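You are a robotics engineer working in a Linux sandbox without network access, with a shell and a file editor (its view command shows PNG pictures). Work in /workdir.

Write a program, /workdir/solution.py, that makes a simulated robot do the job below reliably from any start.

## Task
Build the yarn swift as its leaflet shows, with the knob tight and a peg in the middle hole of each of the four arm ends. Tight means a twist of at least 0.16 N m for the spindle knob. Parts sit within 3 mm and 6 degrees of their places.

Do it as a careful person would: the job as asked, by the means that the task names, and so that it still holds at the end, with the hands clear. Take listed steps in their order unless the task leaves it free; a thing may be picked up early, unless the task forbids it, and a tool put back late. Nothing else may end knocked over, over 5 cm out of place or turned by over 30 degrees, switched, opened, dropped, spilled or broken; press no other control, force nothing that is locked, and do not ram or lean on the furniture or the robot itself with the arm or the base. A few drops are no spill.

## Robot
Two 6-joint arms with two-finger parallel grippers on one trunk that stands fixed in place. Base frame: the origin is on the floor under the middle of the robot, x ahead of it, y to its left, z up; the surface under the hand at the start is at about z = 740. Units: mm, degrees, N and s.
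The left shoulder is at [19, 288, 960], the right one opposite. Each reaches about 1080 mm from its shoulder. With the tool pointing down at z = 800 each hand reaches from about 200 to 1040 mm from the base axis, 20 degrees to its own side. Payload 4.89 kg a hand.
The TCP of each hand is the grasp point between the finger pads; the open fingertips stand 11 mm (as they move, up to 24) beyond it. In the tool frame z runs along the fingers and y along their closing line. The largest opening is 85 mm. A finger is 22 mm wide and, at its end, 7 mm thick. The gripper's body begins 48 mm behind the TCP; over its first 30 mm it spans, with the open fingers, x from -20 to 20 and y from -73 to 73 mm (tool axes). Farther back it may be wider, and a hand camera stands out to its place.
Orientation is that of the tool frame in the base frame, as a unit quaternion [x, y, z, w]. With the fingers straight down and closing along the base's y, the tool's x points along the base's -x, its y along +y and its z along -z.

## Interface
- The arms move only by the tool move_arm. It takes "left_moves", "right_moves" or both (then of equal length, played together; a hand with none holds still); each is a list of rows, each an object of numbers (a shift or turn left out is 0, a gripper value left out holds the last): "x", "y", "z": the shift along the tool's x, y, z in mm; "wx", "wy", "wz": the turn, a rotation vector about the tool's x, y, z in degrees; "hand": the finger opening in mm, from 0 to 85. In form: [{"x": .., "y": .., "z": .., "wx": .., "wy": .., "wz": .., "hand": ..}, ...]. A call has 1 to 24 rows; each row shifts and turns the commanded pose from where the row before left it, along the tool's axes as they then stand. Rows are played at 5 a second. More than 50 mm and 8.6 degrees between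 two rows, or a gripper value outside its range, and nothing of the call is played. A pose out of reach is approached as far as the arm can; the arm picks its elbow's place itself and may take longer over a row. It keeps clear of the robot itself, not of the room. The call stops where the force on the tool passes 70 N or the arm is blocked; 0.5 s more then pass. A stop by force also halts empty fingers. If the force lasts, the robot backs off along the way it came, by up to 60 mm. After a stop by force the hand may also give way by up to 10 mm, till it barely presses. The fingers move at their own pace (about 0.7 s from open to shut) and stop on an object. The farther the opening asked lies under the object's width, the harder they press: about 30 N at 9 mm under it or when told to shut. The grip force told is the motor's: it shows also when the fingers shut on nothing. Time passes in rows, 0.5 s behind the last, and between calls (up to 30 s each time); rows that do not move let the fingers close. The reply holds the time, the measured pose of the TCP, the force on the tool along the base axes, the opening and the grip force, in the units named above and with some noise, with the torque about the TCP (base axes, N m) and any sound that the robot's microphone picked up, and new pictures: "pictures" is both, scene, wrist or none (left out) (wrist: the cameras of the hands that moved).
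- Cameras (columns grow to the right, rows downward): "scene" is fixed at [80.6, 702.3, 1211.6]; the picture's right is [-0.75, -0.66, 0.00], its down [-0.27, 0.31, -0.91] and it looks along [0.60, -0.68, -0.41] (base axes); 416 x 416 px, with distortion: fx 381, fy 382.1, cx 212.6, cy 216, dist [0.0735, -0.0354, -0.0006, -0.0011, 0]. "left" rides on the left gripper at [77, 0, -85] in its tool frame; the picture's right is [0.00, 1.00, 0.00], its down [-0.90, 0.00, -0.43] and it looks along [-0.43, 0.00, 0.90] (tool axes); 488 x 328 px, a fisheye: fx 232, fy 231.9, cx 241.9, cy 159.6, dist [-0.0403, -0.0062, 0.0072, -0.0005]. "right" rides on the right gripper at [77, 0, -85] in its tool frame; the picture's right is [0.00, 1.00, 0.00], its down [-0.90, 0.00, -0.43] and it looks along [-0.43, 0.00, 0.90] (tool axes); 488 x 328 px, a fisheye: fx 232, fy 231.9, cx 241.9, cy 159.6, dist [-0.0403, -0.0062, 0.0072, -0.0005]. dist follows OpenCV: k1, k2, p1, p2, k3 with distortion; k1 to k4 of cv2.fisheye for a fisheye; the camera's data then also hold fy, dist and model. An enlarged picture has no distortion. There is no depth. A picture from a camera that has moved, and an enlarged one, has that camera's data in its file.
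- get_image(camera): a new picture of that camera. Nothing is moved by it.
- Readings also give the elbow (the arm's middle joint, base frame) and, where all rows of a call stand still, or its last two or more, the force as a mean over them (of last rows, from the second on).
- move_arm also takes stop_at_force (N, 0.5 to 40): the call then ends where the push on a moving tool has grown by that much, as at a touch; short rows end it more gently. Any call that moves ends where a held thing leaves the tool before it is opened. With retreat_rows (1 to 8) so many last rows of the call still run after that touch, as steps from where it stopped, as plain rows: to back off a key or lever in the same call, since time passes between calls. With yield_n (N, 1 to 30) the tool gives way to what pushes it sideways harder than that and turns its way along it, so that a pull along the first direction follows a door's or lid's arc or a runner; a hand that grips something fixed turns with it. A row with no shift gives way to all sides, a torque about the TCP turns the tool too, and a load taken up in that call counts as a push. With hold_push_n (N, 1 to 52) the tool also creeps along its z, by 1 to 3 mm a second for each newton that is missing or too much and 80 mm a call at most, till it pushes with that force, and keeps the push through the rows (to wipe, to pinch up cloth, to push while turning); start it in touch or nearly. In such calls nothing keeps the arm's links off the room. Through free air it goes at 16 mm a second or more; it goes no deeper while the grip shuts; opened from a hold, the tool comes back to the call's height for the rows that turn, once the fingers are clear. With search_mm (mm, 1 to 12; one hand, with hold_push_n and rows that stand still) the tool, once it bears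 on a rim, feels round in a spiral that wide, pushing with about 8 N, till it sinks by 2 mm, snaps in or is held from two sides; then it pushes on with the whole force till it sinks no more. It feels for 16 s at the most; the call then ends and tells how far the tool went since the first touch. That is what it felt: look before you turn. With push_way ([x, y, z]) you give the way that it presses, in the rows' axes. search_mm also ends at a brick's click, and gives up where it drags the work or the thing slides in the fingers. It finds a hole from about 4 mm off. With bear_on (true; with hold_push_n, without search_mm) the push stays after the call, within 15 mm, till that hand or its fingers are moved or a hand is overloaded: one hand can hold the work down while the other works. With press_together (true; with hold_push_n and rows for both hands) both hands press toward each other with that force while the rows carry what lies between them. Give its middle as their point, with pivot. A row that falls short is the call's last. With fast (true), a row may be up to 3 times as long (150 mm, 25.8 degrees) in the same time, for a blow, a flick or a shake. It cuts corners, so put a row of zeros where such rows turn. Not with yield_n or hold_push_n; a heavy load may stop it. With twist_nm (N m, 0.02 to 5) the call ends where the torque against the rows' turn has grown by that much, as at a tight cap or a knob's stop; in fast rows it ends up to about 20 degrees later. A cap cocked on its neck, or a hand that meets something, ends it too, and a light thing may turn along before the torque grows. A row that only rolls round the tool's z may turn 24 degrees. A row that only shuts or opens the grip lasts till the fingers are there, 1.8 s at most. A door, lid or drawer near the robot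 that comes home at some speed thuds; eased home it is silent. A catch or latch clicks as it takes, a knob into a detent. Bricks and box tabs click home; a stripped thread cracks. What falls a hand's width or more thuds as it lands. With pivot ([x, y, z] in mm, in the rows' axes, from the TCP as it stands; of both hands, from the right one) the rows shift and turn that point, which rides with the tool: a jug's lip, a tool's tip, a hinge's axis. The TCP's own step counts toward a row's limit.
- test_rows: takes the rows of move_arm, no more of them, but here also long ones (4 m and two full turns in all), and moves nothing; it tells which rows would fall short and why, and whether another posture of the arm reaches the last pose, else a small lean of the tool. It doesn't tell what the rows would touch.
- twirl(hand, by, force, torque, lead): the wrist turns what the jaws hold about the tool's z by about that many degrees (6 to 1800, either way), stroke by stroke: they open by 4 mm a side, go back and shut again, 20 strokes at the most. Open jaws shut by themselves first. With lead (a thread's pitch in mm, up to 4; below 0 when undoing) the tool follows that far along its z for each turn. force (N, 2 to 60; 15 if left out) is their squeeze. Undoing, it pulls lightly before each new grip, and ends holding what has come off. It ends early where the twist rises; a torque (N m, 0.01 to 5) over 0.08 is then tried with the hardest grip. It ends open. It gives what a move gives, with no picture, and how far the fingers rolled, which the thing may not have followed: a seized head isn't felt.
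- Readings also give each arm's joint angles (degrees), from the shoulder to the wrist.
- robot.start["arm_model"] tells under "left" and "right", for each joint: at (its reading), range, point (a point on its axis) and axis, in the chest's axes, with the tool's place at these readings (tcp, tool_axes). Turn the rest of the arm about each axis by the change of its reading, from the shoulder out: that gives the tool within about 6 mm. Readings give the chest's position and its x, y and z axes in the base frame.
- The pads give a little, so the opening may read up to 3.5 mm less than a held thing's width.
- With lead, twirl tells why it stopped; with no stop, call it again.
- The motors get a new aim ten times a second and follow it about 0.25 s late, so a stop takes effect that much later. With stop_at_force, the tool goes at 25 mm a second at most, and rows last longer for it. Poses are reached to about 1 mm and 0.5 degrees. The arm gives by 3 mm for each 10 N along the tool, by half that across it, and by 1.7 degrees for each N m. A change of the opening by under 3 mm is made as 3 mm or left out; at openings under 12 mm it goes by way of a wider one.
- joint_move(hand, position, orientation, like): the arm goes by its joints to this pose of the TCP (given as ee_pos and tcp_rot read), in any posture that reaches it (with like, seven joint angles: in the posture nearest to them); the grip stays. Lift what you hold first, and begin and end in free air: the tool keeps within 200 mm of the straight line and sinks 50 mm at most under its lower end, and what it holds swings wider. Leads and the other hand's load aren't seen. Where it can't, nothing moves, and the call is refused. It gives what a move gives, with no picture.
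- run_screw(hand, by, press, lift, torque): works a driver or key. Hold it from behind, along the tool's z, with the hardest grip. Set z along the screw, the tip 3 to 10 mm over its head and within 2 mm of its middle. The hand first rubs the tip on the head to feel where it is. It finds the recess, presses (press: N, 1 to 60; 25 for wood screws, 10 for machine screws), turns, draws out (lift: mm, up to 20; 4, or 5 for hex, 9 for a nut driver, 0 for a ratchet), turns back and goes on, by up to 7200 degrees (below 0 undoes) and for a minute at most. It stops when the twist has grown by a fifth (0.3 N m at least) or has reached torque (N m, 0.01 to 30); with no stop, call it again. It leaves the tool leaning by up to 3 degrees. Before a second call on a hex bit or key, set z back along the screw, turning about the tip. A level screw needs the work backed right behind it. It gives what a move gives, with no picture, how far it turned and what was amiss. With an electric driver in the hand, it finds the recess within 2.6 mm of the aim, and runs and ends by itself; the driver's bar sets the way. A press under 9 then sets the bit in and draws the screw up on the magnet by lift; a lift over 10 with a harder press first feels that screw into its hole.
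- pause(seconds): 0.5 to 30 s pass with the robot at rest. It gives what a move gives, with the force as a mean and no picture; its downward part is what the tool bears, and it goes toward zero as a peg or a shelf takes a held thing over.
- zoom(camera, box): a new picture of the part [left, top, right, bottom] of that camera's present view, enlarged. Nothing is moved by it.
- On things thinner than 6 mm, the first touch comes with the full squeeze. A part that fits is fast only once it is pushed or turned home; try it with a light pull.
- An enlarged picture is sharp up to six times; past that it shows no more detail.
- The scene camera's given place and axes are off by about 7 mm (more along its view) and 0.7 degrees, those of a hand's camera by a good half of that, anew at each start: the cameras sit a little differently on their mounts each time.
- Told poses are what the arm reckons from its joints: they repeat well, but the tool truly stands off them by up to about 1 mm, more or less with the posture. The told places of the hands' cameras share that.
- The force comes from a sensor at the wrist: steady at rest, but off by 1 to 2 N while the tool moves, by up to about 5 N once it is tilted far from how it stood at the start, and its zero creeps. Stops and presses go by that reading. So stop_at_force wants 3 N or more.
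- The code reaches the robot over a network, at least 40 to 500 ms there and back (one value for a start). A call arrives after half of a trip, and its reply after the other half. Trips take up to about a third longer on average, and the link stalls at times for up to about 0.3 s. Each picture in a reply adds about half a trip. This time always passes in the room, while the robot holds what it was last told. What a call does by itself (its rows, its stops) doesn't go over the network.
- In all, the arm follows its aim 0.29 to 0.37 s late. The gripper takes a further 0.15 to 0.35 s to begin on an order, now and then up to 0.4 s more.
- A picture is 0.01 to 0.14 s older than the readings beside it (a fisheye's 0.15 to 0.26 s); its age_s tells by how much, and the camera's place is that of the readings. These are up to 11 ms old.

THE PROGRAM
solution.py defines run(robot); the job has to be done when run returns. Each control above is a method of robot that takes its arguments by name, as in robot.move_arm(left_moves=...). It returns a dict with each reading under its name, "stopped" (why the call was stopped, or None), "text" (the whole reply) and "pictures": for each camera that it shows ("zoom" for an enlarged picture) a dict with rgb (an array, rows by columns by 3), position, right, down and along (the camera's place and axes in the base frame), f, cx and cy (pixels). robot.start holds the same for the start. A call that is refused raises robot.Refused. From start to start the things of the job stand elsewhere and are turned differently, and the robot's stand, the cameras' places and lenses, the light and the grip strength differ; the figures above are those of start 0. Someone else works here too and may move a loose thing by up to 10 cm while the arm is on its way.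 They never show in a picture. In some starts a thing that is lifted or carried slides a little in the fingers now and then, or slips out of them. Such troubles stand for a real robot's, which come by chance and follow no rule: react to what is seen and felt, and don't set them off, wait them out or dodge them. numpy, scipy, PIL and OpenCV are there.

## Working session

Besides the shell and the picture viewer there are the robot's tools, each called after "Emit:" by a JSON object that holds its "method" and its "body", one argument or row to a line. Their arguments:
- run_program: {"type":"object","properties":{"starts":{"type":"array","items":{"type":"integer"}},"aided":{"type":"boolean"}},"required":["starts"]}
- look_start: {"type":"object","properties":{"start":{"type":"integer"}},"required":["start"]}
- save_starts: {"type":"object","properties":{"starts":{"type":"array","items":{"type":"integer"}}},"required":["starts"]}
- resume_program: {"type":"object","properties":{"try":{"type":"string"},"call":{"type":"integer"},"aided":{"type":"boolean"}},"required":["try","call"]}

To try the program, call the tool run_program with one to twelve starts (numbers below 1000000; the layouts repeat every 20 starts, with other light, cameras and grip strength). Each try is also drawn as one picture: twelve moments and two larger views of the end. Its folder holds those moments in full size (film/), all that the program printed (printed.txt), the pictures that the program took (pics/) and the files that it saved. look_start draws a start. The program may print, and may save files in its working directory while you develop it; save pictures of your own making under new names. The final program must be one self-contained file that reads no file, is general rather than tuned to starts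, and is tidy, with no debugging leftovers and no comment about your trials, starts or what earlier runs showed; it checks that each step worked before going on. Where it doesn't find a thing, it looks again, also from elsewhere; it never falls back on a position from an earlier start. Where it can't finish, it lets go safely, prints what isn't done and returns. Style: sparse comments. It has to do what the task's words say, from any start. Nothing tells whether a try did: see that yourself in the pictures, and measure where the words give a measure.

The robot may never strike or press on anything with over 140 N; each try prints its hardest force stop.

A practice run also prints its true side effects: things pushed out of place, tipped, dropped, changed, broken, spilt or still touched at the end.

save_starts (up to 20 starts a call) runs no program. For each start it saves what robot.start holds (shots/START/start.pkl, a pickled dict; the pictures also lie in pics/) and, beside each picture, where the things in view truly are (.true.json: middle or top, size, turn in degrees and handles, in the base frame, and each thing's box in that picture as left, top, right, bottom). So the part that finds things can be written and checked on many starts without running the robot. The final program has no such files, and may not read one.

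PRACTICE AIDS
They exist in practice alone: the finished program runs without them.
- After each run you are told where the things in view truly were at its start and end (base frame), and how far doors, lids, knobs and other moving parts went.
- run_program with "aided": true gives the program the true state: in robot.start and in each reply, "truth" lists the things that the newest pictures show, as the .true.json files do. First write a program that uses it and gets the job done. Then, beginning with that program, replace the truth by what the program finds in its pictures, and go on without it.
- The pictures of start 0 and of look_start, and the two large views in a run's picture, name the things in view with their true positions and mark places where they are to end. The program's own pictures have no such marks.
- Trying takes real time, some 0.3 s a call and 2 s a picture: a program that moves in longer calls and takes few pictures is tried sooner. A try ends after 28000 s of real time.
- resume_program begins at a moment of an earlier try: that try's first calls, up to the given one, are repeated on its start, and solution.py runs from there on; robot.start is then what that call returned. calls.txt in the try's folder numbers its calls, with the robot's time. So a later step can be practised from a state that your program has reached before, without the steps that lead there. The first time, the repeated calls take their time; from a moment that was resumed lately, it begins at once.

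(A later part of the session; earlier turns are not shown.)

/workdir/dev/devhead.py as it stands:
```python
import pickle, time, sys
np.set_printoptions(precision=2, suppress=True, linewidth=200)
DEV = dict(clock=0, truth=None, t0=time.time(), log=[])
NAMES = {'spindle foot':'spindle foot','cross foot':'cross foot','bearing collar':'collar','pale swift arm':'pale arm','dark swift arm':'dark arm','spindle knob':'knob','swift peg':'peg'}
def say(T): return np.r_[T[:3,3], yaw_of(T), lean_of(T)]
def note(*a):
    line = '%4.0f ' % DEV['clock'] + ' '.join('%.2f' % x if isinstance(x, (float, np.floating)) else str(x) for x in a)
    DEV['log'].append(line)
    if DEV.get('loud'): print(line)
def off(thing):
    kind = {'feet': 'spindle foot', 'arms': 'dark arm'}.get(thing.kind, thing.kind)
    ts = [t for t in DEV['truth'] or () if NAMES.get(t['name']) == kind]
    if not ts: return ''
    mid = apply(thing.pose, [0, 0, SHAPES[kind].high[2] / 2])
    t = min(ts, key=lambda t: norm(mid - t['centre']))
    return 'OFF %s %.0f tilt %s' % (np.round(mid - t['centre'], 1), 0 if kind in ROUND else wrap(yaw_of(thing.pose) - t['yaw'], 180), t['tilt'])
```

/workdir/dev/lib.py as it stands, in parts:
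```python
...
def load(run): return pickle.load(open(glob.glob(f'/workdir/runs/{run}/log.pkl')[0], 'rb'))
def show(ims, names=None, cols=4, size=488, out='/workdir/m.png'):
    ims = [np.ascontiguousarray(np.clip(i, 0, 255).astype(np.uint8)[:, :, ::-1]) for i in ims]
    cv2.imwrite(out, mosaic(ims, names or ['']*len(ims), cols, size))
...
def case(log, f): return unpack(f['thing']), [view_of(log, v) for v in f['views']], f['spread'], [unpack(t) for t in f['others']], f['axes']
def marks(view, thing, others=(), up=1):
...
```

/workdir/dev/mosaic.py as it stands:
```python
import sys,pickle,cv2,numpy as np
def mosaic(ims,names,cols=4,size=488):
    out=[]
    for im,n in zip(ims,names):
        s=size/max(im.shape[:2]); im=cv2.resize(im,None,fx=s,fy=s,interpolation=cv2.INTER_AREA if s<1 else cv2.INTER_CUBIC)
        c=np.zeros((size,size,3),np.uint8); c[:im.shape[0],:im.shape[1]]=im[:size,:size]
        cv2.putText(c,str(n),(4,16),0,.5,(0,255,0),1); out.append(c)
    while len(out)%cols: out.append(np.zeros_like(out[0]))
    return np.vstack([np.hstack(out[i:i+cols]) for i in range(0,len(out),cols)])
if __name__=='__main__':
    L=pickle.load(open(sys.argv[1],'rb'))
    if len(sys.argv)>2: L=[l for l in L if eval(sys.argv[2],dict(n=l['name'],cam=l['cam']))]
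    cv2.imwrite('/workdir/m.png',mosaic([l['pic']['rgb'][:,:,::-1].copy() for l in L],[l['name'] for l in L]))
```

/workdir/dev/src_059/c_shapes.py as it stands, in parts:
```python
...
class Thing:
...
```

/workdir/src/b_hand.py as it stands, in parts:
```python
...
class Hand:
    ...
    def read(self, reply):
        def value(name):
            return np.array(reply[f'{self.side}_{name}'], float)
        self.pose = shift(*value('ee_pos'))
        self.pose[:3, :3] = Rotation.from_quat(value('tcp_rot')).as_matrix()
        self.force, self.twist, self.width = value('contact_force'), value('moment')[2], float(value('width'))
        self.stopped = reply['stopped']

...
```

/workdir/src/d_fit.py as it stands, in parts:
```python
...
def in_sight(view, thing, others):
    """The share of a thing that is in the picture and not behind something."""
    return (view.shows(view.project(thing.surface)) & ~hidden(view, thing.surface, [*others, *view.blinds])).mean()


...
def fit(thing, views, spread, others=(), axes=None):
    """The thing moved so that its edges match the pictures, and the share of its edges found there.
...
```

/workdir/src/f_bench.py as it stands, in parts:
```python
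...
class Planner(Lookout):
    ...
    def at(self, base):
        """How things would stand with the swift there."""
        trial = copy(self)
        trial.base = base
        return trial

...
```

Emit:
{"method": "run_program", "body": {
  "starts": [167,168,169,150,151,153,154,156,159,162,157,165],
  "aided": true
}}

```text
start 167: the program ran to its end; ended at 1021 s after 780 calls; force stops 0; side effects: none; picture: runs/062_start167/film.png
truly, at the start (base frame, mm): spindle foot middle [867.0, 166.0, 790.0], turned 94.0 degrees; cross foot middle [770.0, 414.0, 760.0], turned 94.0 degrees; bearing collar middle [708.0, 436.0, 766.0], turned -170.0 degrees; pale swift arm middle [615.0, 295.0, 759.0], turned -88.0 degrees; dark swift arm middle [687.0, -88.0, 759.0], turned -88.0 degrees; swift peg middle [783.0, -165.0, 810.0], turned -88.0 degrees; swift peg middle [785.0, -225.0, 810.0], turned -88.0 degrees; swift peg middle [843.0, -164.0, 810.0], turned -88.0 degrees; swift peg middle [845.0, -224.0, 810.0], turned -88.0 degrees; spindle knob middle [768.0, -67.0, 764.0], turned 115.0 degrees; swift board middle [756.0, 109.0, 753.0], turned -88.0 degrees
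truly, at the end (base frame, mm): spindle foot middle [724.0, 71.0, 790.0], turned 19.0 degrees; cross foot middle [724.0, 70.0, 760.0], turned 109.0 degrees; bearing collar middle [724.0, 71.0, 784.0], turned 140.0 degrees; pale swift arm middle [724.0, 71.0, 807.0], turned -162.0 degrees; dark swift arm middle [724.0, 71.0, 808.0], turned 108.0 degrees; swift peg middle [769.0, -68.0, 851.0], turned -132.0 degrees; swift peg middle [588.0, 28.0, 859.0], turned -27.0 degrees; swift peg middle [843.0, -164.0, 810.0], turned -88.0 degrees; swift peg middle [845.0, -224.0, 810.0], turned -88.0 degrees; spindle knob middle [724.0, 71.0, 830.0], turned 142.0 degrees
Mishap: false alarm with the spindle foot
Mishap: false alarm with the cross foot
Mishap: the cross foot slipped out of the fingers
Mishap: false alarm with the collar
Mishap: false alarm with the pale arm
Mishap: false alarm with the dark arm
Mishap: false alarm with the knob
Mishap: the feet is not where it should be
Mishap: the feet is not where it should be
Mishap: the feet is not where it should be
Mishap: the feet is not where it should be
Mishap: the feet is not where it should be
Not done: 2 of the arm ends have no peg
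clock 1021 real 1658

start 168: the program ran to its end; ended at 1175 s after 758 calls; force stops 0; side effects: none; picture: runs/062_start168/film.png
truly, at the start (base frame, mm): spindle foot middle [826.0, 63.0, 790.0], turned 122.0 degrees; cross foot middle [823.0, 410.0, 760.0], turned -56.0 degrees; bearing collar middle [686.0, 377.0, 766.0], turned -31.0 degrees; pale swift arm middle [619.0, 295.0, 759.0], turned -89.0 degrees; dark swift arm middle [688.0, -89.0, 759.0], turned -89.0 degrees; swift peg middle [784.0, -166.0, 810.0], turned -89.0 degrees; swift peg middle [786.0, -226.0, 810.0], turned -89.0 degrees; swift peg middle [844.0, -165.0, 810.0], turned -89.0 degrees; swift peg middle [846.0, -225.0, 810.0], turned -89.0 degrees; spindle knob middle [768.0, -92.0, 764.0], turned -89.0 degrees; swift board middle [758.0, 108.0, 753.0], turned -89.0 degrees
truly, at the end (base frame, mm): spindle foot middle [727.0, 69.0, 790.0], turned 143.0 degrees; cross foot middle [727.0, 69.0, 760.0], turned 53.0 degrees; bearing collar middle [727.0, 69.0, 784.0], turned -51.0 degrees; pale swift arm middle [728.0, 69.0, 807.0], turned -38.0 degrees; dark swift arm middle [728.0, 69.0, 807.0], turned 52.0 degrees; swift peg middle [816.0, 182.0, 859.0], turned 98.0 degrees; swift peg middle [841.0, -20.0, 859.0], turned 82.0 degrees; swift peg middle [640.0, -44.0, 859.0], turned -67.0 degrees; swift peg middle [615.0, 156.0, 859.0], turned 128.0 degrees; spindle knob middle [727.0, 69.0, 830.0], turned -44.0 degrees
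Mishap: false alarm with the spindle foot
Mishap: false alarm with the cross foot
Mishap: false alarm with the collar
Mishap: false alarm with the pale arm
Mishap: false alarm with the dark arm
Mishap: false alarm with the knob
Mishap: false alarm with the peg
The swift is built.
clock 1174 real 1803

start 169: the program ran to its end; ended at 1350 s after 862 calls; force stops 0; side effects: none; picture: runs/062_start169/film.png
truly, at the start (base frame, mm): spindle foot middle [905.0, 171.0, 790.0], turned -83.0 degrees; cross foot middle [794.0, 412.0, 760.0], turned 12.0 degrees; bearing collar middle [798.0, 307.0, 766.0], turned -149.0 degrees; pale swift arm middle [632.0, 303.0, 759.0], turned -90.0 degrees; dark swift arm middle [690.0, -83.0, 759.0], turned -90.0 degrees; swift peg middle [784.0, -164.0, 810.0], turned -90.0 degrees; swift peg middle [783.0, -224.0, 810.0], turned -90.0 degrees; swift peg middle [844.0, -164.0, 810.0], turned -90.0 degrees; swift peg middle [843.0, -224.0, 810.0], turned -90.0 degrees; spindle knob middle [765.0, -56.0, 764.0], turned 142.0 degrees; swift board middle [766.0, 112.0, 753.0], turned -90.0 degrees
truly, at the end (base frame, mm): spindle foot middle [734.0, 72.0, 790.0], turned -51.0 degrees; cross foot middle [733.0, 72.0, 760.0], turned 39.0 degrees; bearing collar middle [734.0, 72.0, 784.0], turned 158.0 degrees; pale swift arm middle [734.0, 72.0, 807.0], turned 128.0 degrees; dark swift arm middle [734.0, 72.0, 807.0], turned -142.0 degrees; swift peg middle [846.0, 160.0, 859.0], turned 84.0 degrees; swift peg middle [645.0, 185.0, 859.0], turned 68.0 degrees; swift peg middle [622.0, -16.0, 859.0], turned -67.0 degrees; swift peg middle [822.0, -41.0, 859.0], turned 159.0 degrees; spindle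 knob middle [734.0, 72.0, 830.0], turned 149.0 degrees
Mishap: false alarm with the dark arm
Mishap: the spindle foot is not where it should be
Mishap: false alarm with the spindle foot
Mishap: something is in the way of the spindle foot
Mishap: something is in the way of the spindle foot
Mishap: false alarm with the cross foot
Mishap: false alarm with the collar
Mishap: false alarm with the pale arm
Mishap: false alarm with the knob
Mishap: false alarm with the peg
The swift is built.
clock 1350 real 2007

start 150: the program ran to its end; ended at 1078 s after 767 calls; force stops 0; side effects: none; picture: runs/062_start150/film.png
truly, at the start (base frame, mm): spindle foot middle [715.0, -30.0, 790.0], turned -94.0 degrees; cross foot middle [711.0, 299.0, 760.0], turned -104.0 degrees; bearing collar middle [573.0, 268.0, 766.0], turned 87.0 degrees; pale swift arm middle [519.0, 190.0, 759.0], turned -89.0 degrees; dark swift arm middle [590.0, -193.0, 759.0], turned -89.0 degrees; swift peg middle [686.0, -271.0, 810.0], turned -89.0 degrees; swift peg middle [688.0, -331.0, 810.0], turned -89.0 degrees; swift peg middle [746.0, -269.0, 810.0], turned -89.0 degrees; swift peg middle [748.0, -329.0, 810.0], turned -89.0 degrees; spindle knob middle [669.0, -196.0, 764.0], turned -89.0 degrees; swift board middle [659.0, 3.0, 753.0], turned -89.0 degrees; swift leaflet middle [969.0, 131.0, 873.0], turned -89.0 degrees
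truly, at the end (base frame, mm): spindle foot middle [643.0, 108.0, 790.0], turned -64.0 degrees; cross foot middle [642.0, 109.0, 760.0], turned -154.0 degrees; bearing collar middle [643.0, 108.0, 784.0], turned 49.0 degrees; pale swift arm middle [643.0, 108.0, 807.0], turned -64.0 degrees; dark swift arm middle [643.0, 108.0, 807.0], turned -154.0 degrees; swift peg middle [580.0, 237.0, 859.0], turned 71.0 degrees; swift peg middle [772.0, 171.0, 859.0], turned 161.0 degrees; swift peg middle [514.0, 46.0, 859.0], turned -65.0 degrees; swift peg middle [705.0, -20.0, 859.0], turned 131.0 degrees; spindle knob middle [643.0, 108.0, 830.0], turned -26.0 degrees
Mishap: false alarm with the spindle foot
Mishap: false alarm with the cross foot
Mishap: false alarm with the collar
Mishap: false alarm with the pale arm
Mishap: false alarm with the dark arm
Mishap: false alarm with the knob
Mishap: false alarm with the peg
The swift is built.
clock 1078 real 1741

start 151: the program ran to its end; ended at 302 s after 272 calls; force stops 0; side effects: none; picture: runs/062_start151/film.png
truly, at the start (base frame, mm): spindle foot middle [802.0, 38.0, 790.0], turned 70.0 degrees; cross foot middle [760.0, 346.0, 760.0], turned -104.0 degrees; bearing collar middle [660.0, 318.0, 766.0], turned -74.0 degrees; pale swift arm middle [575.0, 250.0, 759.0], turned -90.0 degrees; dark swift arm middle [636.0, -135.0, 759.0], turned -90.0 degrees; swift peg middle [730.0, -215.0, 810.0], turned -90.0 degrees; swift peg middle [730.0, -275.0, 810.0], turned -90.0 degrees; swift peg middle [790.0, -215.0, 810.0], turned -90.0 degrees; swift peg middle [790.0, -275.0, 810.0], turned -90.0 degrees; spindle knob middle [718.0, -162.0, 764.0], turned 136.0 degrees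; swift board middle [710.0, 60.0, 753.0], turned -90.0 degrees
truly, at the end (base frame, mm): spindle foot middle [667.0, 147.0, 790.0], turned 104.0 degrees; cross foot middle [760.0, 346.0, 760.0], turned -104.0 degrees; bearing collar middle [660.0, 318.0, 766.0], turned -74.0 degrees; pale swift arm middle [575.0, 250.0, 759.0], turned -90.0 degrees; dark swift arm middle [855.0, -165.0, 759.0], turned -90.0 degrees; swift peg middle [730.0, -215.0, 810.0], turned -90.0 degrees; swift peg middle [730.0, -275.0, 810.0], turned -90.0 degrees; swift peg middle [790.0, -215.0, 810.0], turned -90.0 degrees; swift peg middle [790.0, -275.0, 810.0], turned -90.0 degrees; spindle knob middle [718.0, -162.0, 764.0], turned 136.0 degrees
Mishap: false alarm with the dark arm
Mishap: false alarm with the spindle foot
Mishap: no room for the swift on the mat
Mishap: no room for the swift on the mat
Mishap: no room for the swift on the mat
Mishap: no room for the swift on the mat
Mishap: no room for the swift on the mat
Not done: the spindle foot is not fitted; the cross foot is not fitted; the collar is not fitted; the pale arm is not fitted; the dark arm is not fitted; the knob is not fitted; the knob is not tight; 4 of the arm ends have no peg
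clock 302 real 453

start 153: the program ran to its end; ended at 1011 s after 760 calls; force stops 0; side effects: none; picture: runs/062_start153/film.png
truly, at the start (base frame, mm): spindle foot middle [716.0, 84.0, 790.0], turned -98.0 degrees; cross foot middle [642.0, 215.0, 760.0], turned -91.0 degrees; bearing collar middle [585.0, 277.0, 766.0], turned -85.0 degrees; pale swift arm middle [470.0, 154.0, 759.0], turned -91.0 degrees; dark swift arm middle [523.0, -232.0, 759.0], turned -91.0 degrees; swift peg middle [616.0, -314.0, 810.0], turned -91.0 degrees; swift peg middle [615.0, -374.0, 810.0], turned -91.0 degrees; swift peg middle [676.0, -315.0, 810.0], turned -91.0 degrees; swift peg middle [675.0, -375.0, 810.0], turned -91.0 degrees; spindle knob middle [587.0, -218.0, 764.0], turned 13.0 degrees; swift board middle [602.0, -39.0, 753.0], turned -91.0 degrees; swift leaflet middle [916.0, 130.0, 873.0], turned -89.0 degrees
truly, at the end (base frame, mm): spindle foot middle [584.0, -3.0, 790.0], turned -46.0 degrees; cross foot middle [584.0, -3.0, 760.0], turned 44.0 degrees; bearing collar middle [584.0, -3.0, 784.0], turned -113.0 degrees; pale swift arm middle [584.0, -3.0, 807.0], turned 135.0 degrees; dark swift arm middle [584.0, -4.0, 807.0], turned -135.0 degrees; swift peg middle [484.0, -105.0, 859.0], turned -90.0 degrees; swift peg middle [685.0, 99.0, 859.0], turned -44.0 degrees; swift peg middle [482.0, 97.0, 859.0], turned -90.0 degrees; swift peg middle [685.0, -103.0, 859.0], turned -59.0 degrees; spindle knob middle [584.0, -3.0, 830.0], turned 22.0 degrees
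Mishap: false alarm with the dark arm
Mishap: false alarm with the spindle foot
Mishap: false alarm with the cross foot
Mishap: false alarm with the collar
Mishap: false alarm with the pale arm
Mishap: false alarm with the knob
Mishap: false alarm with the peg
The swift is built.
clock 1011 real 1683

start 154: the program ran to its end; ended at 1209 s after 828 calls; force stops 0; side effects: none; picture: runs/062_start154/film.png
truly, at the start (base frame, mm): spindle foot middle [911.0, 19.0, 790.0], turned -86.0 degrees; cross foot middle [843.0, 315.0, 760.0], turned 80.0 degrees; bearing collar middle [740.0, 322.0, 766.0], turned -89.0 degrees; pale swift arm middle [629.0, 295.0, 759.0], turned -89.0 degrees; dark swift arm middle [695.0, -90.0, 759.0], turned -89.0 degrees; swift peg middle [790.0, -168.0, 810.0], turned -89.0 degrees; swift peg middle [790.0, -228.0, 810.0], turned -89.0 degrees; swift peg middle [850.0, -168.0, 810.0], turned -89.0 degrees; swift peg middle [850.0, -228.0, 810.0], turned -89.0 degrees; spindle knob middle [774.0, -94.0, 764.0], turned -89.0 degrees; swift board middle [766.0, 106.0, 753.0], turned -89.0 degrees
truly, at the end (base frame, mm): spindle foot middle [738.0, 61.0, 790.0], turned -63.0 degrees; cross foot middle [737.0, 61.0, 760.0], turned -153.0 degrees; bearing collar middle [738.0, 61.0, 784.0], turned -123.0 degrees; pale swift arm middle [738.0, 61.0, 807.0], turned 118.0 degrees; dark swift arm middle [738.0, 61.0, 807.0], turned -152.0 degrees; swift peg middle [865.0, 128.0, 859.0], turned 73.0 degrees; swift peg middle [671.0, 188.0, 859.0], turned 58.0 degrees; swift peg middle [612.0, -5.0, 859.0], turned -77.0 degrees; swift peg middle [804.0, -66.0, 859.0], turned 147.0 degrees; spindle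 knob middle [738.0, 61.0, 830.0], turned -84.0 degrees
Mishap: false alarm with the dark arm
Mishap: false alarm with the spindle foot
Mishap: false alarm with the cross foot
Mishap: the collar is not where it should be
Mishap: false alarm with the collar
Mishap: false alarm with the pale arm
Mishap: false alarm with the knob
Mishap: false alarm with the peg
The swift is built.
clock 1209 real 1887

start 156: the program ran to its end; ended at 1113 s after 815 calls; force stops 0; side effects: none; picture: runs/062_start156/film.png
truly, at the start (base frame, mm): spindle foot middle [703.0, 18.0, 790.0], turned -70.0 degrees; cross foot middle [656.0, 354.0, 760.0], turned -93.0 degrees; bearing collar middle [779.0, 295.0, 766.0], turned -140.0 degrees; pale swift arm middle [521.0, 234.0, 759.0], turned -89.0 degrees; dark swift arm middle [588.0, -150.0, 759.0], turned -89.0 degrees; swift peg middle [683.0, -229.0, 810.0], turned -89.0 degrees; swift peg middle [684.0, -289.0, 810.0], turned -89.0 degrees; swift peg middle [743.0, -228.0, 810.0], turned -89.0 degrees; swift peg middle [744.0, -288.0, 810.0], turned -89.0 degrees; spindle knob middle [664.0, -173.0, 764.0], turned -74.0 degrees; swift board middle [659.0, 46.0, 753.0], turned -89.0 degrees; yellow baby jumper middle [972.0, -209.0, 769.0], its own corners (two of the hem, then the upper outer ends) [[931.0, -138.0, 746.0], [1038.0, -320.0, 749.0], [1023.0, -180.0, 748.0], [1015.0, -181.0, 745.0]], the middle of its top edge [1009.0, -152.0, 759.0], 21% lying open
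truly, at the end (base frame, mm): spindle foot middle [641.0, 132.0, 790.0], turned -150.0 degrees; cross foot middle [641.0, 132.0, 760.0], turned -60.0 degrees; bearing collar middle [641.0, 132.0, 784.0], turned -174.0 degrees; pale swift arm middle [641.0, 133.0, 807.0], turned 31.0 degrees; dark swift arm middle [641.0, 132.0, 807.0], turned 121.0 degrees; swift peg middle [566.0, 255.0, 859.0], turned 61.0 degrees; swift peg middle [763.0, 207.0, 859.0], turned 166.0 degrees; swift peg middle [519.0, 58.0, 859.0], turned -59.0 degrees; swift peg middle [715.0, 10.0, 859.0], turned 134.0 degrees; spindle knob middle [641.0, 132.0, 830.0], turned -98.0 degrees
Mishap: the spindle foot is not where it should be
Mishap: false alarm with the spindle foot
Mishap: false alarm with the cross foot
Mishap: false alarm with the collar
Mishap: false alarm with the pale arm
Mishap: false alarm with the dark arm
Mishap: false alarm with the knob
Mishap: false alarm with the peg
The swift is built.
clock 1113 real 1819

start 159: the program ran to its end; ended at 1126 s after 767 calls; force stops 0; side effects: none; picture: runs/062_start159/film.png
truly, at the start (base frame, mm): spindle foot middle [670.0, 169.0, 790.0], turned -100.0 degrees; cross foot middle [618.0, 389.0, 760.0], turned -19.0 degrees; bearing collar middle [507.0, 261.0, 766.0], turned 25.0 degrees; pale swift arm middle [440.0, 78.0, 759.0], turned -88.0 degrees; dark swift arm middle [531.0, -152.0, 759.0], turned -88.0 degrees; swift peg middle [627.0, -229.0, 810.0], turned -88.0 degrees; swift peg middle [629.0, -289.0, 810.0], turned -88.0 degrees; swift peg middle [687.0, -227.0, 810.0], turned -88.0 degrees; swift peg middle [689.0, -287.0, 810.0], turned -88.0 degrees; spindle knob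 middle [590.0, -154.0, 764.0], turned -54.0 degrees; swift board middle [599.0, 46.0, 753.0], turned -88.0 degrees; yellow baby jumper middle [922.0, -209.0, 769.0], its own corners (two of the hem, then the upper outer ends) [[881.0, -138.0, 746.0], [988.0, -319.0, 749.0], [973.0, -179.0, 748.0], [965.0, -181.0, 745.0]], the middle of its top edge [959.0, -152.0, 759.0], 21% lying open; finishing basket middle [925.0, -225.0, 780.0], turned -90.0 degrees; swift leaflet middle [909.0, 198.0, 873.0], turned -93.0 degrees
truly, at the end (base frame, mm): spindle foot middle [581.0, 147.0, 790.0], turned -90.0 degrees; cross foot middle [581.0, 147.0, 760.0], turned 0.0 degrees; bearing collar middle [581.0, 147.0, 784.0], turned 16.0 degrees; pale swift arm middle [581.0, 148.0, 807.0], turned 89.0 degrees; dark swift arm middle [581.0, 148.0, 807.0], turned 179.0 degrees; swift peg middle [583.0, 291.0, 859.0], turned 134.0 degrees; swift peg middle [724.0, 145.0, 859.0], turned 134.0 degrees; swift peg middle [579.0, 5.0, 859.0], turned -46.0 degrees; swift peg middle [438.0, 150.0, 858.0], turned -2.0 degrees; spindle knob middle [581.0, 147.0, 830.0], turned 9.0 degrees
Mishap: false alarm with the spindle foot
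Mishap: false alarm with the cross foot
Mishap: false alarm with the collar
Mishap: false alarm with the pale arm
Mishap: false alarm with the dark arm
Mishap: false alarm with the knob
Mishap: false alarm with the peg
The swift is built.
clock 1126 real 1770

start 162: the program ran to its end; ended at 1127 s after 791 calls; force stops 0; side effects: none; picture: runs/062_start162/film.png
truly, at the start (base frame, mm): spindle foot middle [802.0, -34.0, 790.0], turned 86.0 degrees; cross foot middle [655.0, 480.0, 760.0], turned -118.0 degrees; bearing collar middle [778.0, 370.0, 766.0], turned -100.0 degrees; pale swift arm middle [521.0, 350.0, 759.0], turned -91.0 degrees; dark swift arm middle [577.0, -36.0, 759.0], turned -91.0 degrees; swift peg middle [670.0, -117.0, 810.0], turned -91.0 degrees; swift peg middle [670.0, -177.0, 810.0], turned -91.0 degrees; swift peg middle [730.0, -118.0, 810.0], turned -91.0 degrees; swift peg middle [729.0, -178.0, 810.0], turned -91.0 degrees; spindle knob middle [632.0, 23.0, 764.0], turned -90.0 degrees; swift board middle [654.0, 158.0, 753.0], turned -91.0 degrees
truly, at the end (base frame, mm): spindle foot middle [619.0, 137.0, 790.0], turned 21.0 degrees; cross foot middle [619.0, 137.0, 760.0], turned 111.0 degrees; bearing collar middle [619.0, 137.0, 784.0], turned -149.0 degrees; pale swift arm middle [619.0, 137.0, 807.0], turned -159.0 degrees; dark swift arm middle [619.0, 137.0, 807.0], turned 111.0 degrees; swift peg middle [486.0, 84.0, 859.0], turned -114.0 degrees; swift peg middle [671.0, 4.0, 859.0], turned -24.0 degrees; swift peg middle [753.0, 189.0, 859.0], turned -41.0 degrees; swift peg middle [568.0, 270.0, 859.0], turned -25.0 degrees; spindle knob middle [619.0, 137.0, 830.0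], turned -77.0 degrees
Mishap: false alarm with the spindle foot
Mishap: false alarm with the cross foot
Mishap: false alarm with the collar
Mishap: false alarm with the pale arm
Mishap: false alarm with the dark arm
Mishap: false alarm with the knob
Mishap: false alarm with the peg
The swift is built.
clock 1127 real 1794

start 157: the program ran to its end; ended at 1147 s after 882 calls; force stops 0; side effects: none; picture: runs/062_start157/film.png
truly, at the start (base frame, mm): spindle foot middle [774.0, -12.0, 790.0], turned 101.0 degrees; cross foot middle [770.0, 269.0, 760.0], turned 110.0 degrees; bearing collar middle [634.0, 315.0, 766.0], turned -177.0 degrees; pale swift arm middle [514.0, 198.0, 759.0], turned -90.0 degrees; dark swift arm middle [578.0, -186.0, 759.0], turned -90.0 degrees; swift peg middle [672.0, -266.0, 810.0], turned -90.0 degrees; swift peg middle [673.0, -326.0, 810.0], turned -90.0 degrees; swift peg middle [732.0, -265.0, 810.0], turned -90.0 degrees; swift peg middle [733.0, -325.0, 810.0], turned -90.0 degrees; spindle knob middle [657.0, -191.0, 764.0], turned -90.0 degrees; swift board middle [650.0, 9.0, 753.0], turned -90.0 degrees
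truly, at the end (base frame, mm): spindle foot middle [634.0, 135.0, 790.0], turned 120.0 degrees; cross foot middle [634.0, 135.0, 760.0], turned 30.0 degrees; bearing collar middle [634.0, 135.0, 784.0], turned 178.0 degrees; pale swift arm middle [634.0, 135.0, 807.0], turned -60.0 degrees; dark swift arm middle [634.0, 135.0, 807.0], turned -150.0 degrees; swift peg middle [562.0, 259.0, 859.0], turned 60.0 degrees; swift peg middle [758.0, 206.0, 859.0], turned 165.0 degrees; swift peg middle [510.0, 63.0, 859.0], turned -61.0 degrees; swift peg middle [705.0, 11.0, 859.0], turned 134.0 degrees; spindle knob middle [634.0, 135.0, 830.0], turned -113.0 degrees
Mishap: false alarm with the spindle foot
Mishap: not found: peg
Mishap: false alarm with the cross foot
Mishap: false alarm with the collar
Mishap: false alarm with the pale arm
Mishap: false alarm with the dark arm
Mishap: the dark arm slipped out of the fingers
Mishap: false alarm with the knob
Mishap: false alarm with the peg
The swift is built.
clock 1147 real 1808

start 165: the program ran to its end; ended at 1130 s after 812 calls; force stops 0; side effects: none; picture: runs/062_start165/film.png
truly, at the start (base frame, mm): spindle foot middle [670.0, 237.0, 790.0], turned 5.0 degrees; cross foot middle [645.0, 415.0, 760.0], turned -90.0 degrees; bearing collar middle [583.0, 481.0, 766.0], turned 72.0 degrees; pale swift arm middle [475.0, 350.0, 759.0], turned -90.0 degrees; dark swift arm middle [536.0, -35.0, 759.0], turned -90.0 degrees; swift peg middle [630.0, -115.0, 810.0], turned -90.0 degrees; swift peg middle [630.0, -175.0, 810.0], turned -90.0 degrees; swift peg middle [690.0, -115.0, 810.0], turned -90.0 degrees; swift peg middle [690.0, -175.0, 810.0], turned -90.0 degrees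; spindle knob middle [590.0, -33.0, 764.0], turned -35.0 degrees; swift board middle [610.0, 160.0, 753.0], turned -90.0 degrees; yellow baby jumper middle [922.0, -109.0, 769.0], its own corners (two of the hem, then the upper outer ends) [[881.0, -38.0, 746.0], [988.0, -220.0, 749.0], [973.0, -80.0, 748.0], [965.0, -81.0, 745.0]], the middle of its top edge [959.0, -52.0, 759.0], 21% lying open; finishing basket middle [925.0, -125.0, 780.0], turned -90.0 degrees; swift leaflet middle [925.0, 264.0, 873.0], turned -92.0 degrees
truly, at the end (base frame, mm): spindle foot middle [590.0, 136.0, 790.0], turned 127.0 degrees; cross foot middle [590.0, 136.0, 760.0], turned 37.0 degrees; bearing collar middle [590.0, 136.0, 784.0], turned 59.0 degrees; pale swift arm middle [590.0, 135.0, 807.0], turned -53.0 degrees; dark swift arm middle [590.0, 135.0, 807.0], turned -143.0 degrees; swift peg middle [476.0, 49.0, 859.0], turned -98.0 degrees; swift peg middle [705.0, 222.0, 859.0], turned -82.0 degrees; swift peg middle [677.0, 21.0, 859.0], turned -83.0 degrees; swift peg middle [504.0, 249.0, 859.0], turned -8.0 degrees; spindle knob middle [590.0, 136.0, 830.0], turned 26.0 degrees
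Mishap: false alarm with the dark arm
Mishap: false alarm with the spindle foot
Mishap: false alarm with the cross foot
Mishap: false alarm with the collar
Mishap: the collar slipped out of the fingers
Mishap: false alarm with the pale arm
Mishap: false alarm with the knob
Mishap: false alarm with the peg
The swift is built.
clock 1130 real 1861
```

```bash
cd /workdir && awk '/-- set_pegs/{f=1} f' runs/062_start167/notes.txt | grep -v "awry\|lands\|arrive" | cut -c1-150 | head -90
```

```text
 815 -- set_pegs  call 645
 815 -- pick peg call 645
 826 see peg [ 0.53 -0.43  0.   -0.    0.  ] 0.79 OFF [ 0.5 -0.7  0.5] 0 tilt 0
 829 see peg [-0.04 -0.01  0.   -0.    0.  ] 0.85 OFF [ 0.4 -0.7  0.5] 0 tilt 0
 833 gripped peg right 14.40 [0.3 0.4 0.9]
 835 -- set_peg  call 654
 841 see pale arm [ 0.06  0.13 -0.02 -0.09  0.21] 0.93 OFF [ 0.3  0.7 -0. ] -0 tilt 0
 841 load peg [-0.25 -0.61  0.22  0.    0.32] 0.82 OFF [ 0.9 -0.5  0. ] 0 tilt 2
 850 peg touch [ -0.06   0.86 -10.42] 10.56 [-1.6 -0.4  2. ] True
 854 peg push 0 5.56 [-1.3 -1.   3.2] True
 858 peg push 15 11.61 [ -1.84   1.67 -26.32] [-4.4 -2.  14.2] False
 862 peg push 19 12.47 [ -2.41   1.11 -27.57] [-5.3 -2.1 16.2] False
 866 peg push 19 12.28 [ -2.56   1.57 -27.51] [-4.5 -2.3 16.8] False
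 870 peg push 24 12.15 [ -3.06   1.18 -28.6 ] [-6.9 -3.6 22.9] False
 873 peg level [-1.1 -1.1  3.6]
 876 sees peg 0.84
 876 -- pick peg call 675
 880 see peg [ 0.26 -0.19  0.    0.    0.  ] 0.67 OFF [ 0.7 -0.4  0.5] 0 tilt 0
 883 see peg [ 0.31 -0.08  0.   -0.    0.  ] 0.83 OFF [ 0.9 -0.6  0.5] 0 tilt 0
 887 gripped peg right 14.80 [-0.1 -1.2  1.5]
 889 -- set_peg  call 682
 894 see dark arm [ 0.54  1.62 -0.04  0.48  0.33] 0.89 OFF [ 0.  -0.4 -0. ] 0 tilt 0
 894 load peg [-0.39  0.31 -0.58 -0.    0.5 ] 0.84 OFF [ 1.2 -0.7 -0.4] 0 tilt 0
 902 peg touch [ -0.03   0.28 -15.07] 15.88 [-0.3 -0.5  2.4] True
 907 peg push 0 15.40 [-0.7 -0.6  4.9] True
 911 peg push 15 16.53 [  0.48   1.6  -30.43] [ 0.8 -3.7 13.6] False
 915 peg push 19 17.22 [  0.58   2.12 -32.04] [ 1.3 -5.4 18.2] False
 918 peg level [ 1.  -5.6  3.6]
 921 sees peg 0.71
 921 -- turn_arms  call 701
 929 see arms [-3.15 -0.6   0.43 -0.57  2.85] 0.83 OFF [-0.4  0.1 -0.6] -0 tilt 3
 929 see feet [ 0.01  0.02 -0.01 -0.35  0.  ] 0.15 OFF [-0.6  0.5 -0. ] -1 tilt 0
 929 TROUBLE the feet is not where it should be
 929 -- recover  call 705
 939 spot stand right [ 814.26 -194.61  751.      1.75    0.  ] 0.87 
 939 spot arms right [724.06  70.92 799.55 107.69   2.49] 0.68 OFF [ 0.1 -0.4 -0.5] -0 tilt 3
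 939 feet [723.67  70.41 751.    18.89   0.  ] 0.63 OFF [-0.3 -0.6 -0. ] -0 tilt 0
 939 sees peg 0.05
 939 sees peg 0.02
 939 sees peg 0.87
 939 sees peg 0.86
 939 -- set_pegs  call 718
 939 -- turn_arms  call 718
 951 see arms [-0.82 -0.39  0.29  0.04  2.88] 0.84 OFF [-0.4  0.2 -0.7] -0 tilt 3
 951 see feet [ 0.07 -0.   -0.   -0.33  0.  ] 0.15 OFF [-0.6  0.6 -0. ] -0 tilt 0
 951 TROUBLE the feet is not where it should be
 951 -- recover  call 723
 960 spot stand right [ 814.09 -194.56  751.      1.78    0.  ] 0.74 
 960 spot arms right [723.56  70.38 799.86 107.53   2.57] 0.62 OFF [-0.5 -1.  -0.2] -0 tilt 3
 960 feet [723.53  70.3  751.    18.92   0.  ] 0.63 OFF [-0.5 -0.7 -0. ] -0 tilt 0
 960 sees peg 0.00
 960 sees peg 0.09
 960 sees peg 0.96
 960 sees peg 0.89
 960 -- set_pegs  call 736
 960 -- turn_arms  call 736
 972 see arms [-1.04  0.35  0.28  0.2   2.85] 0.85 OFF [-0.3  0.1 -0.7] -0 tilt 3
 972 see feet [ 0.05 -0.    0.   -0.36  0.  ] 0.15 OFF [-0.5  0.5  0. ] -0 tilt 0
 972 TROUBLE the feet is not where it should be
 972 -- recover  call 741
 982 spot stand right [ 814.49 -194.52  751.     91.81    0.  ] 0.83 
 982 spot arms right [723.72  71.24 799.1  108.07   3.18] 0.73 OFF [-0.1 -0.2 -0.9] 0 tilt 3
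 982 feet [723.5   70.2  751.    18.93   0.  ] 0.61 OFF [-0.5 -0.8 -0. ] -0 tilt 0
 982 sees peg 0.00
 982 sees peg 0.00
 982 sees peg 0.82
 982 sees peg 0.93
 982 -- set_pegs  call 754
 982 -- turn_arms  call 754
 994 see arms [-0.32 -0.05  0.33 -0.39  2.87] 0.88 OFF [-0.3  0.2 -0.7] -0 tilt 3
 994 see feet [ 0.1  -0.01  0.03 -0.38  0.  ] 0.15 OFF [-0.5  0.5  0. ] -0 tilt 0
 994 TROUBLE the feet is not where it should be
 994 -- recover  call 759
1002 spot stand right [ 813.93 -194.41  751.      1.82    0.  ] 0.87 
1002 spot arms right [723.39  71.78 798.48 107.89   2.79] 0.72 OFF [-0.5  0.4 -1.5] -0 tilt 3
1002 feet [723.08  70.48 751.    18.93   0.  ] 0.57 OFF [-0.9 -0.5 -0. ] -0 tilt 0
1002 sees peg 0.00
1002 sees peg 0.16
1002 sees peg 0.82
1002 sees peg 0.93
1002 -- set_pegs  call 772
1002 -- turn_arms  call 772
1014 see arms [ 0.17  0.28  0.28 -0.13  2.83] 0.83 OFF [-0.2  0.3 -0.7] -0 tilt 3
1014 see feet [ 0.06  0.01  0.03 -0.37  0.  ] 0.21 OFF [-0.3  0.7  0. ] -0 tilt 0
1014 TROUBLE the feet is not where it should be
```

View /workdir/runs/062_start167/film.png

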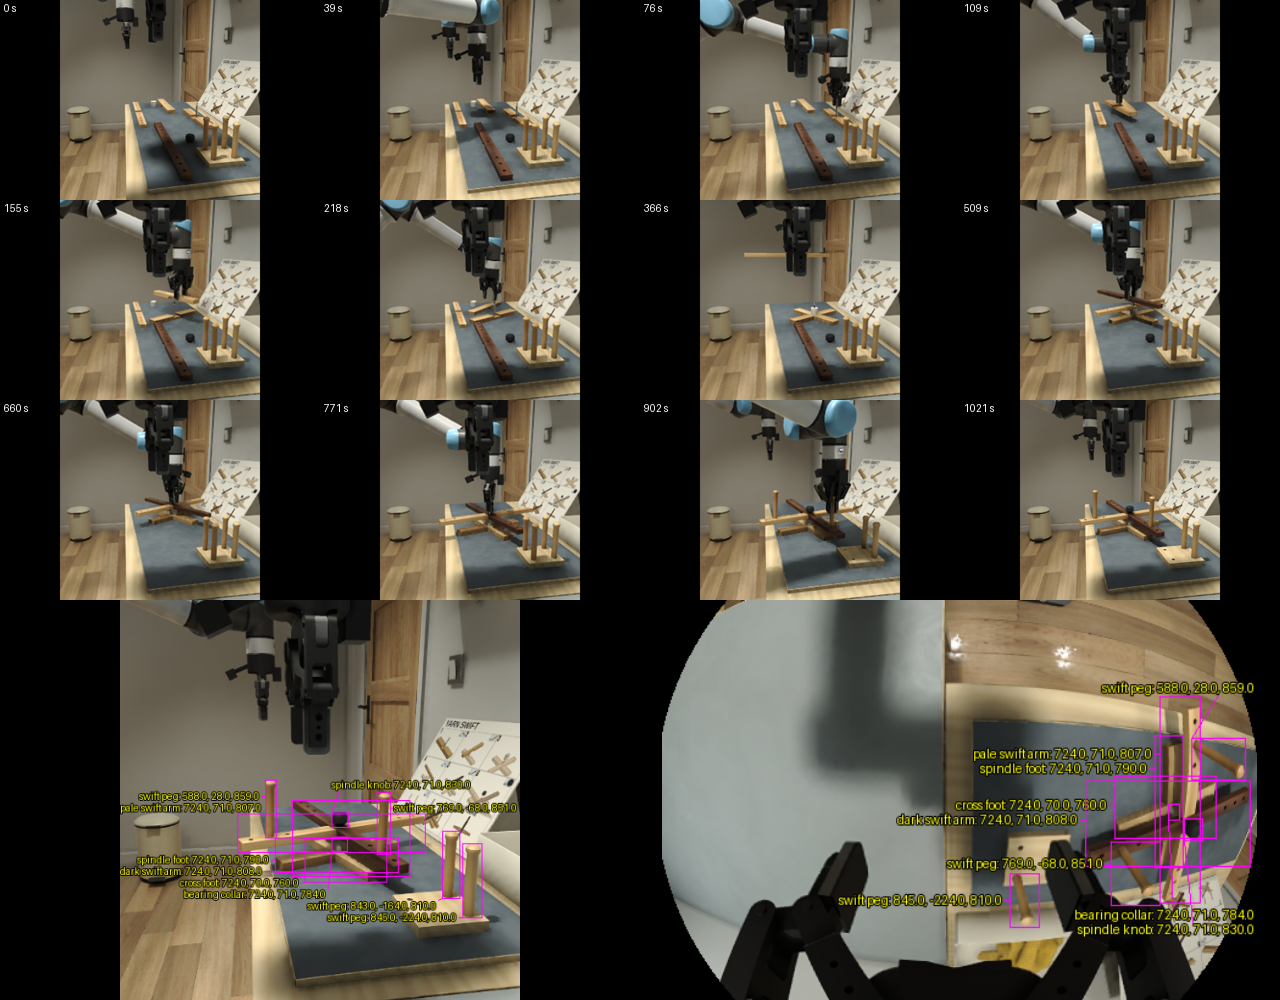

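```bash
cd /workdir && cat > /tmp/t.py <<'E'
exec(open('/workdir/dev/lib.py').read())
log = load('062_start167')
fs = [f for f in log['fits'] if abs(f['clock'] - 929) < 1 or abs(f['clock'] - 1014) < 1]
ims = []
for a, f in zip(fs[::2], fs[1::2]):
    th, vs, sp, o, ax = case(log, f)
    print([t.kind for t in o], f['share'])
    arms = Thing('arms', a['out'])
    o2 = [t for t in o if 'arm' not in t.kind] + [arms]
    print(fit(th, vs, sp, o2, ax)[1], [in_sight(v, th, o) for v in vs])
    for v in vs: ims.append(marks(v, th.at(f['out']), o))
show(ims, cols=4, size=400)
E
timeout 500 python3 /tmp/t.py; grep -v "awry\|lands\|arrive\|spot\|sees" runs/062_start151/notes.txt | cut -c1-150 | tail -40; grep -h "see feet" runs/06*/notes.txt runs/05*/notes.txt | sed 's/.*\] \([01]\.[0-9]*\).*/\1/' | cut -c1-3 | sort | uniq -c
```

```text
['stand', 'peg', 'peg', 'collar', 'pale arm', 'dark arm', 'knob', 'peg', 'peg', 'behind'] 0.15263157894736845
0.12631578947368421 [np.float64(0.22348484848484848), np.float64(0.06944444444444445)]
['stand', 'peg', 'peg', 'collar', 'pale arm', 'dark arm', 'knob', 'peg', 'peg', 'behind'] 0.20526315789473681
0.19999999999999998 [np.float64(0.2361111111111111), np.float64(0.07702020202020202)]
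   0 mat (array([710. ,  58. , 751. ,  -1.5,   0. ]), np.float32(0.46670416))
  29 mount [-2.74 -0.78  7.44  0.43  0.27 -0.36 -1.72 -0.55  0.43] 18 0.21
  54 mount [-0.51 -1.24 -1.47 -0.3   0.4  -0.26 -1.79  0.97  0.34] 18 0.11
  61 site [-20. -20.   0.  25.   0.] 33.22
  61 -- pick dark arm call 49
  77 see dark arm [ 0.14 -0.58 -0.   -0.01  0.  ] 0.94 OFF [-0.1 -0.6 -0. ] 0 tilt 0
  80 see dark arm [ 0.04  0.01 -0.    0.06  0.  ] 0.87 OFF [-0.1 -0.6 -0. ] 0 tilt 0
  85 gripped dark arm right 30.00 [0.  0.  1.3]
  93 load dark arm [ 0.25  0.3  -1.74 -0.17  0.87] 0.81 OFF [ 0.  -0.4 -1.3] -0 tilt 0
  93 TROUBLE false alarm with the dark arm
  93 -- recover  call 64
 127 load dark arm [-0.2  -0.26  1.35  0.03  0.67] 0.81 OFF [ 0.5 -0.9 -0.6] -0 tilt 1
 131 put dark arm [ 0.26 -0.35 -0.54 -0.01  0.27] [ 0.1 -0.9  0.6]
 134 see dark arm [ 0.16  0.53 -0.    0.18  0.  ] 0.84 OFF [-0.2 -0.6 -0. ] 0 tilt 0
 134 site [-15. -20.   0.  25.   0.] 23.83
 134 -- pick spindle foot call 105
 146 see spindle foot [-0.46  0.84 -0.    0.14  0.  ] 0.79 OFF [ 0.6 -0.2 -0. ] -0 tilt 0
 149 see spindle foot [-0.21  0.54  0.    0.02  0.  ] 0.89 OFF [ 1.2 -0.1 -0. ] -0 tilt 0
 154 gripped spindle foot left 8.10 [0.1 1.  0.5]
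 158 load spindle foot [ 0.15  0.47 -0.51 -0.17  0.51] 0.54 OFF [ 0.1 -0.1 -0.3] 0 tilt 0
 158 load again [-1.49  0.25 -0.26 -0.09  0.66] 0.49 OFF [ 1.6  0.1 -0.1] 0 tilt 0
 158 TROUBLE false alarm with the spindle foot
 158 -- recover  call 119
 184 load spindle foot [ 0.35 -0.55  0.09 -0.03  0.94] 0.68 OFF [ 1.6  0.5 -1.3] 0 tilt 0
 189 put spindle foot [ 0.63  0.32 -0.52 -0.17  0.26] [ 0.9  1.1 -0.6]
 192 see spindle foot [ 0.25 -0.58 -0.   -0.07  0.  ] 0.82 OFF [ 0.8 -0.9 -0. ] 0 tilt 0
 192 TROUBLE no room for the swift on the mat
 192 -- recover  call 150
 228 TROUBLE no room for the swift on the mat
 228 -- recover  call 189
 238 TROUBLE no room for the swift on the mat
 238 -- recover  call 216
 259 TROUBLE no room for the swift on the mat
 259 -- recover  call 243
 281 TROUBLE no room for the swift on the mat
      4 0.1
      2 0.2
      8 0.4
      9 0.5
     51 0.6
     59 0.7
    101 0.8
     38 0.9
      1 1.0
```

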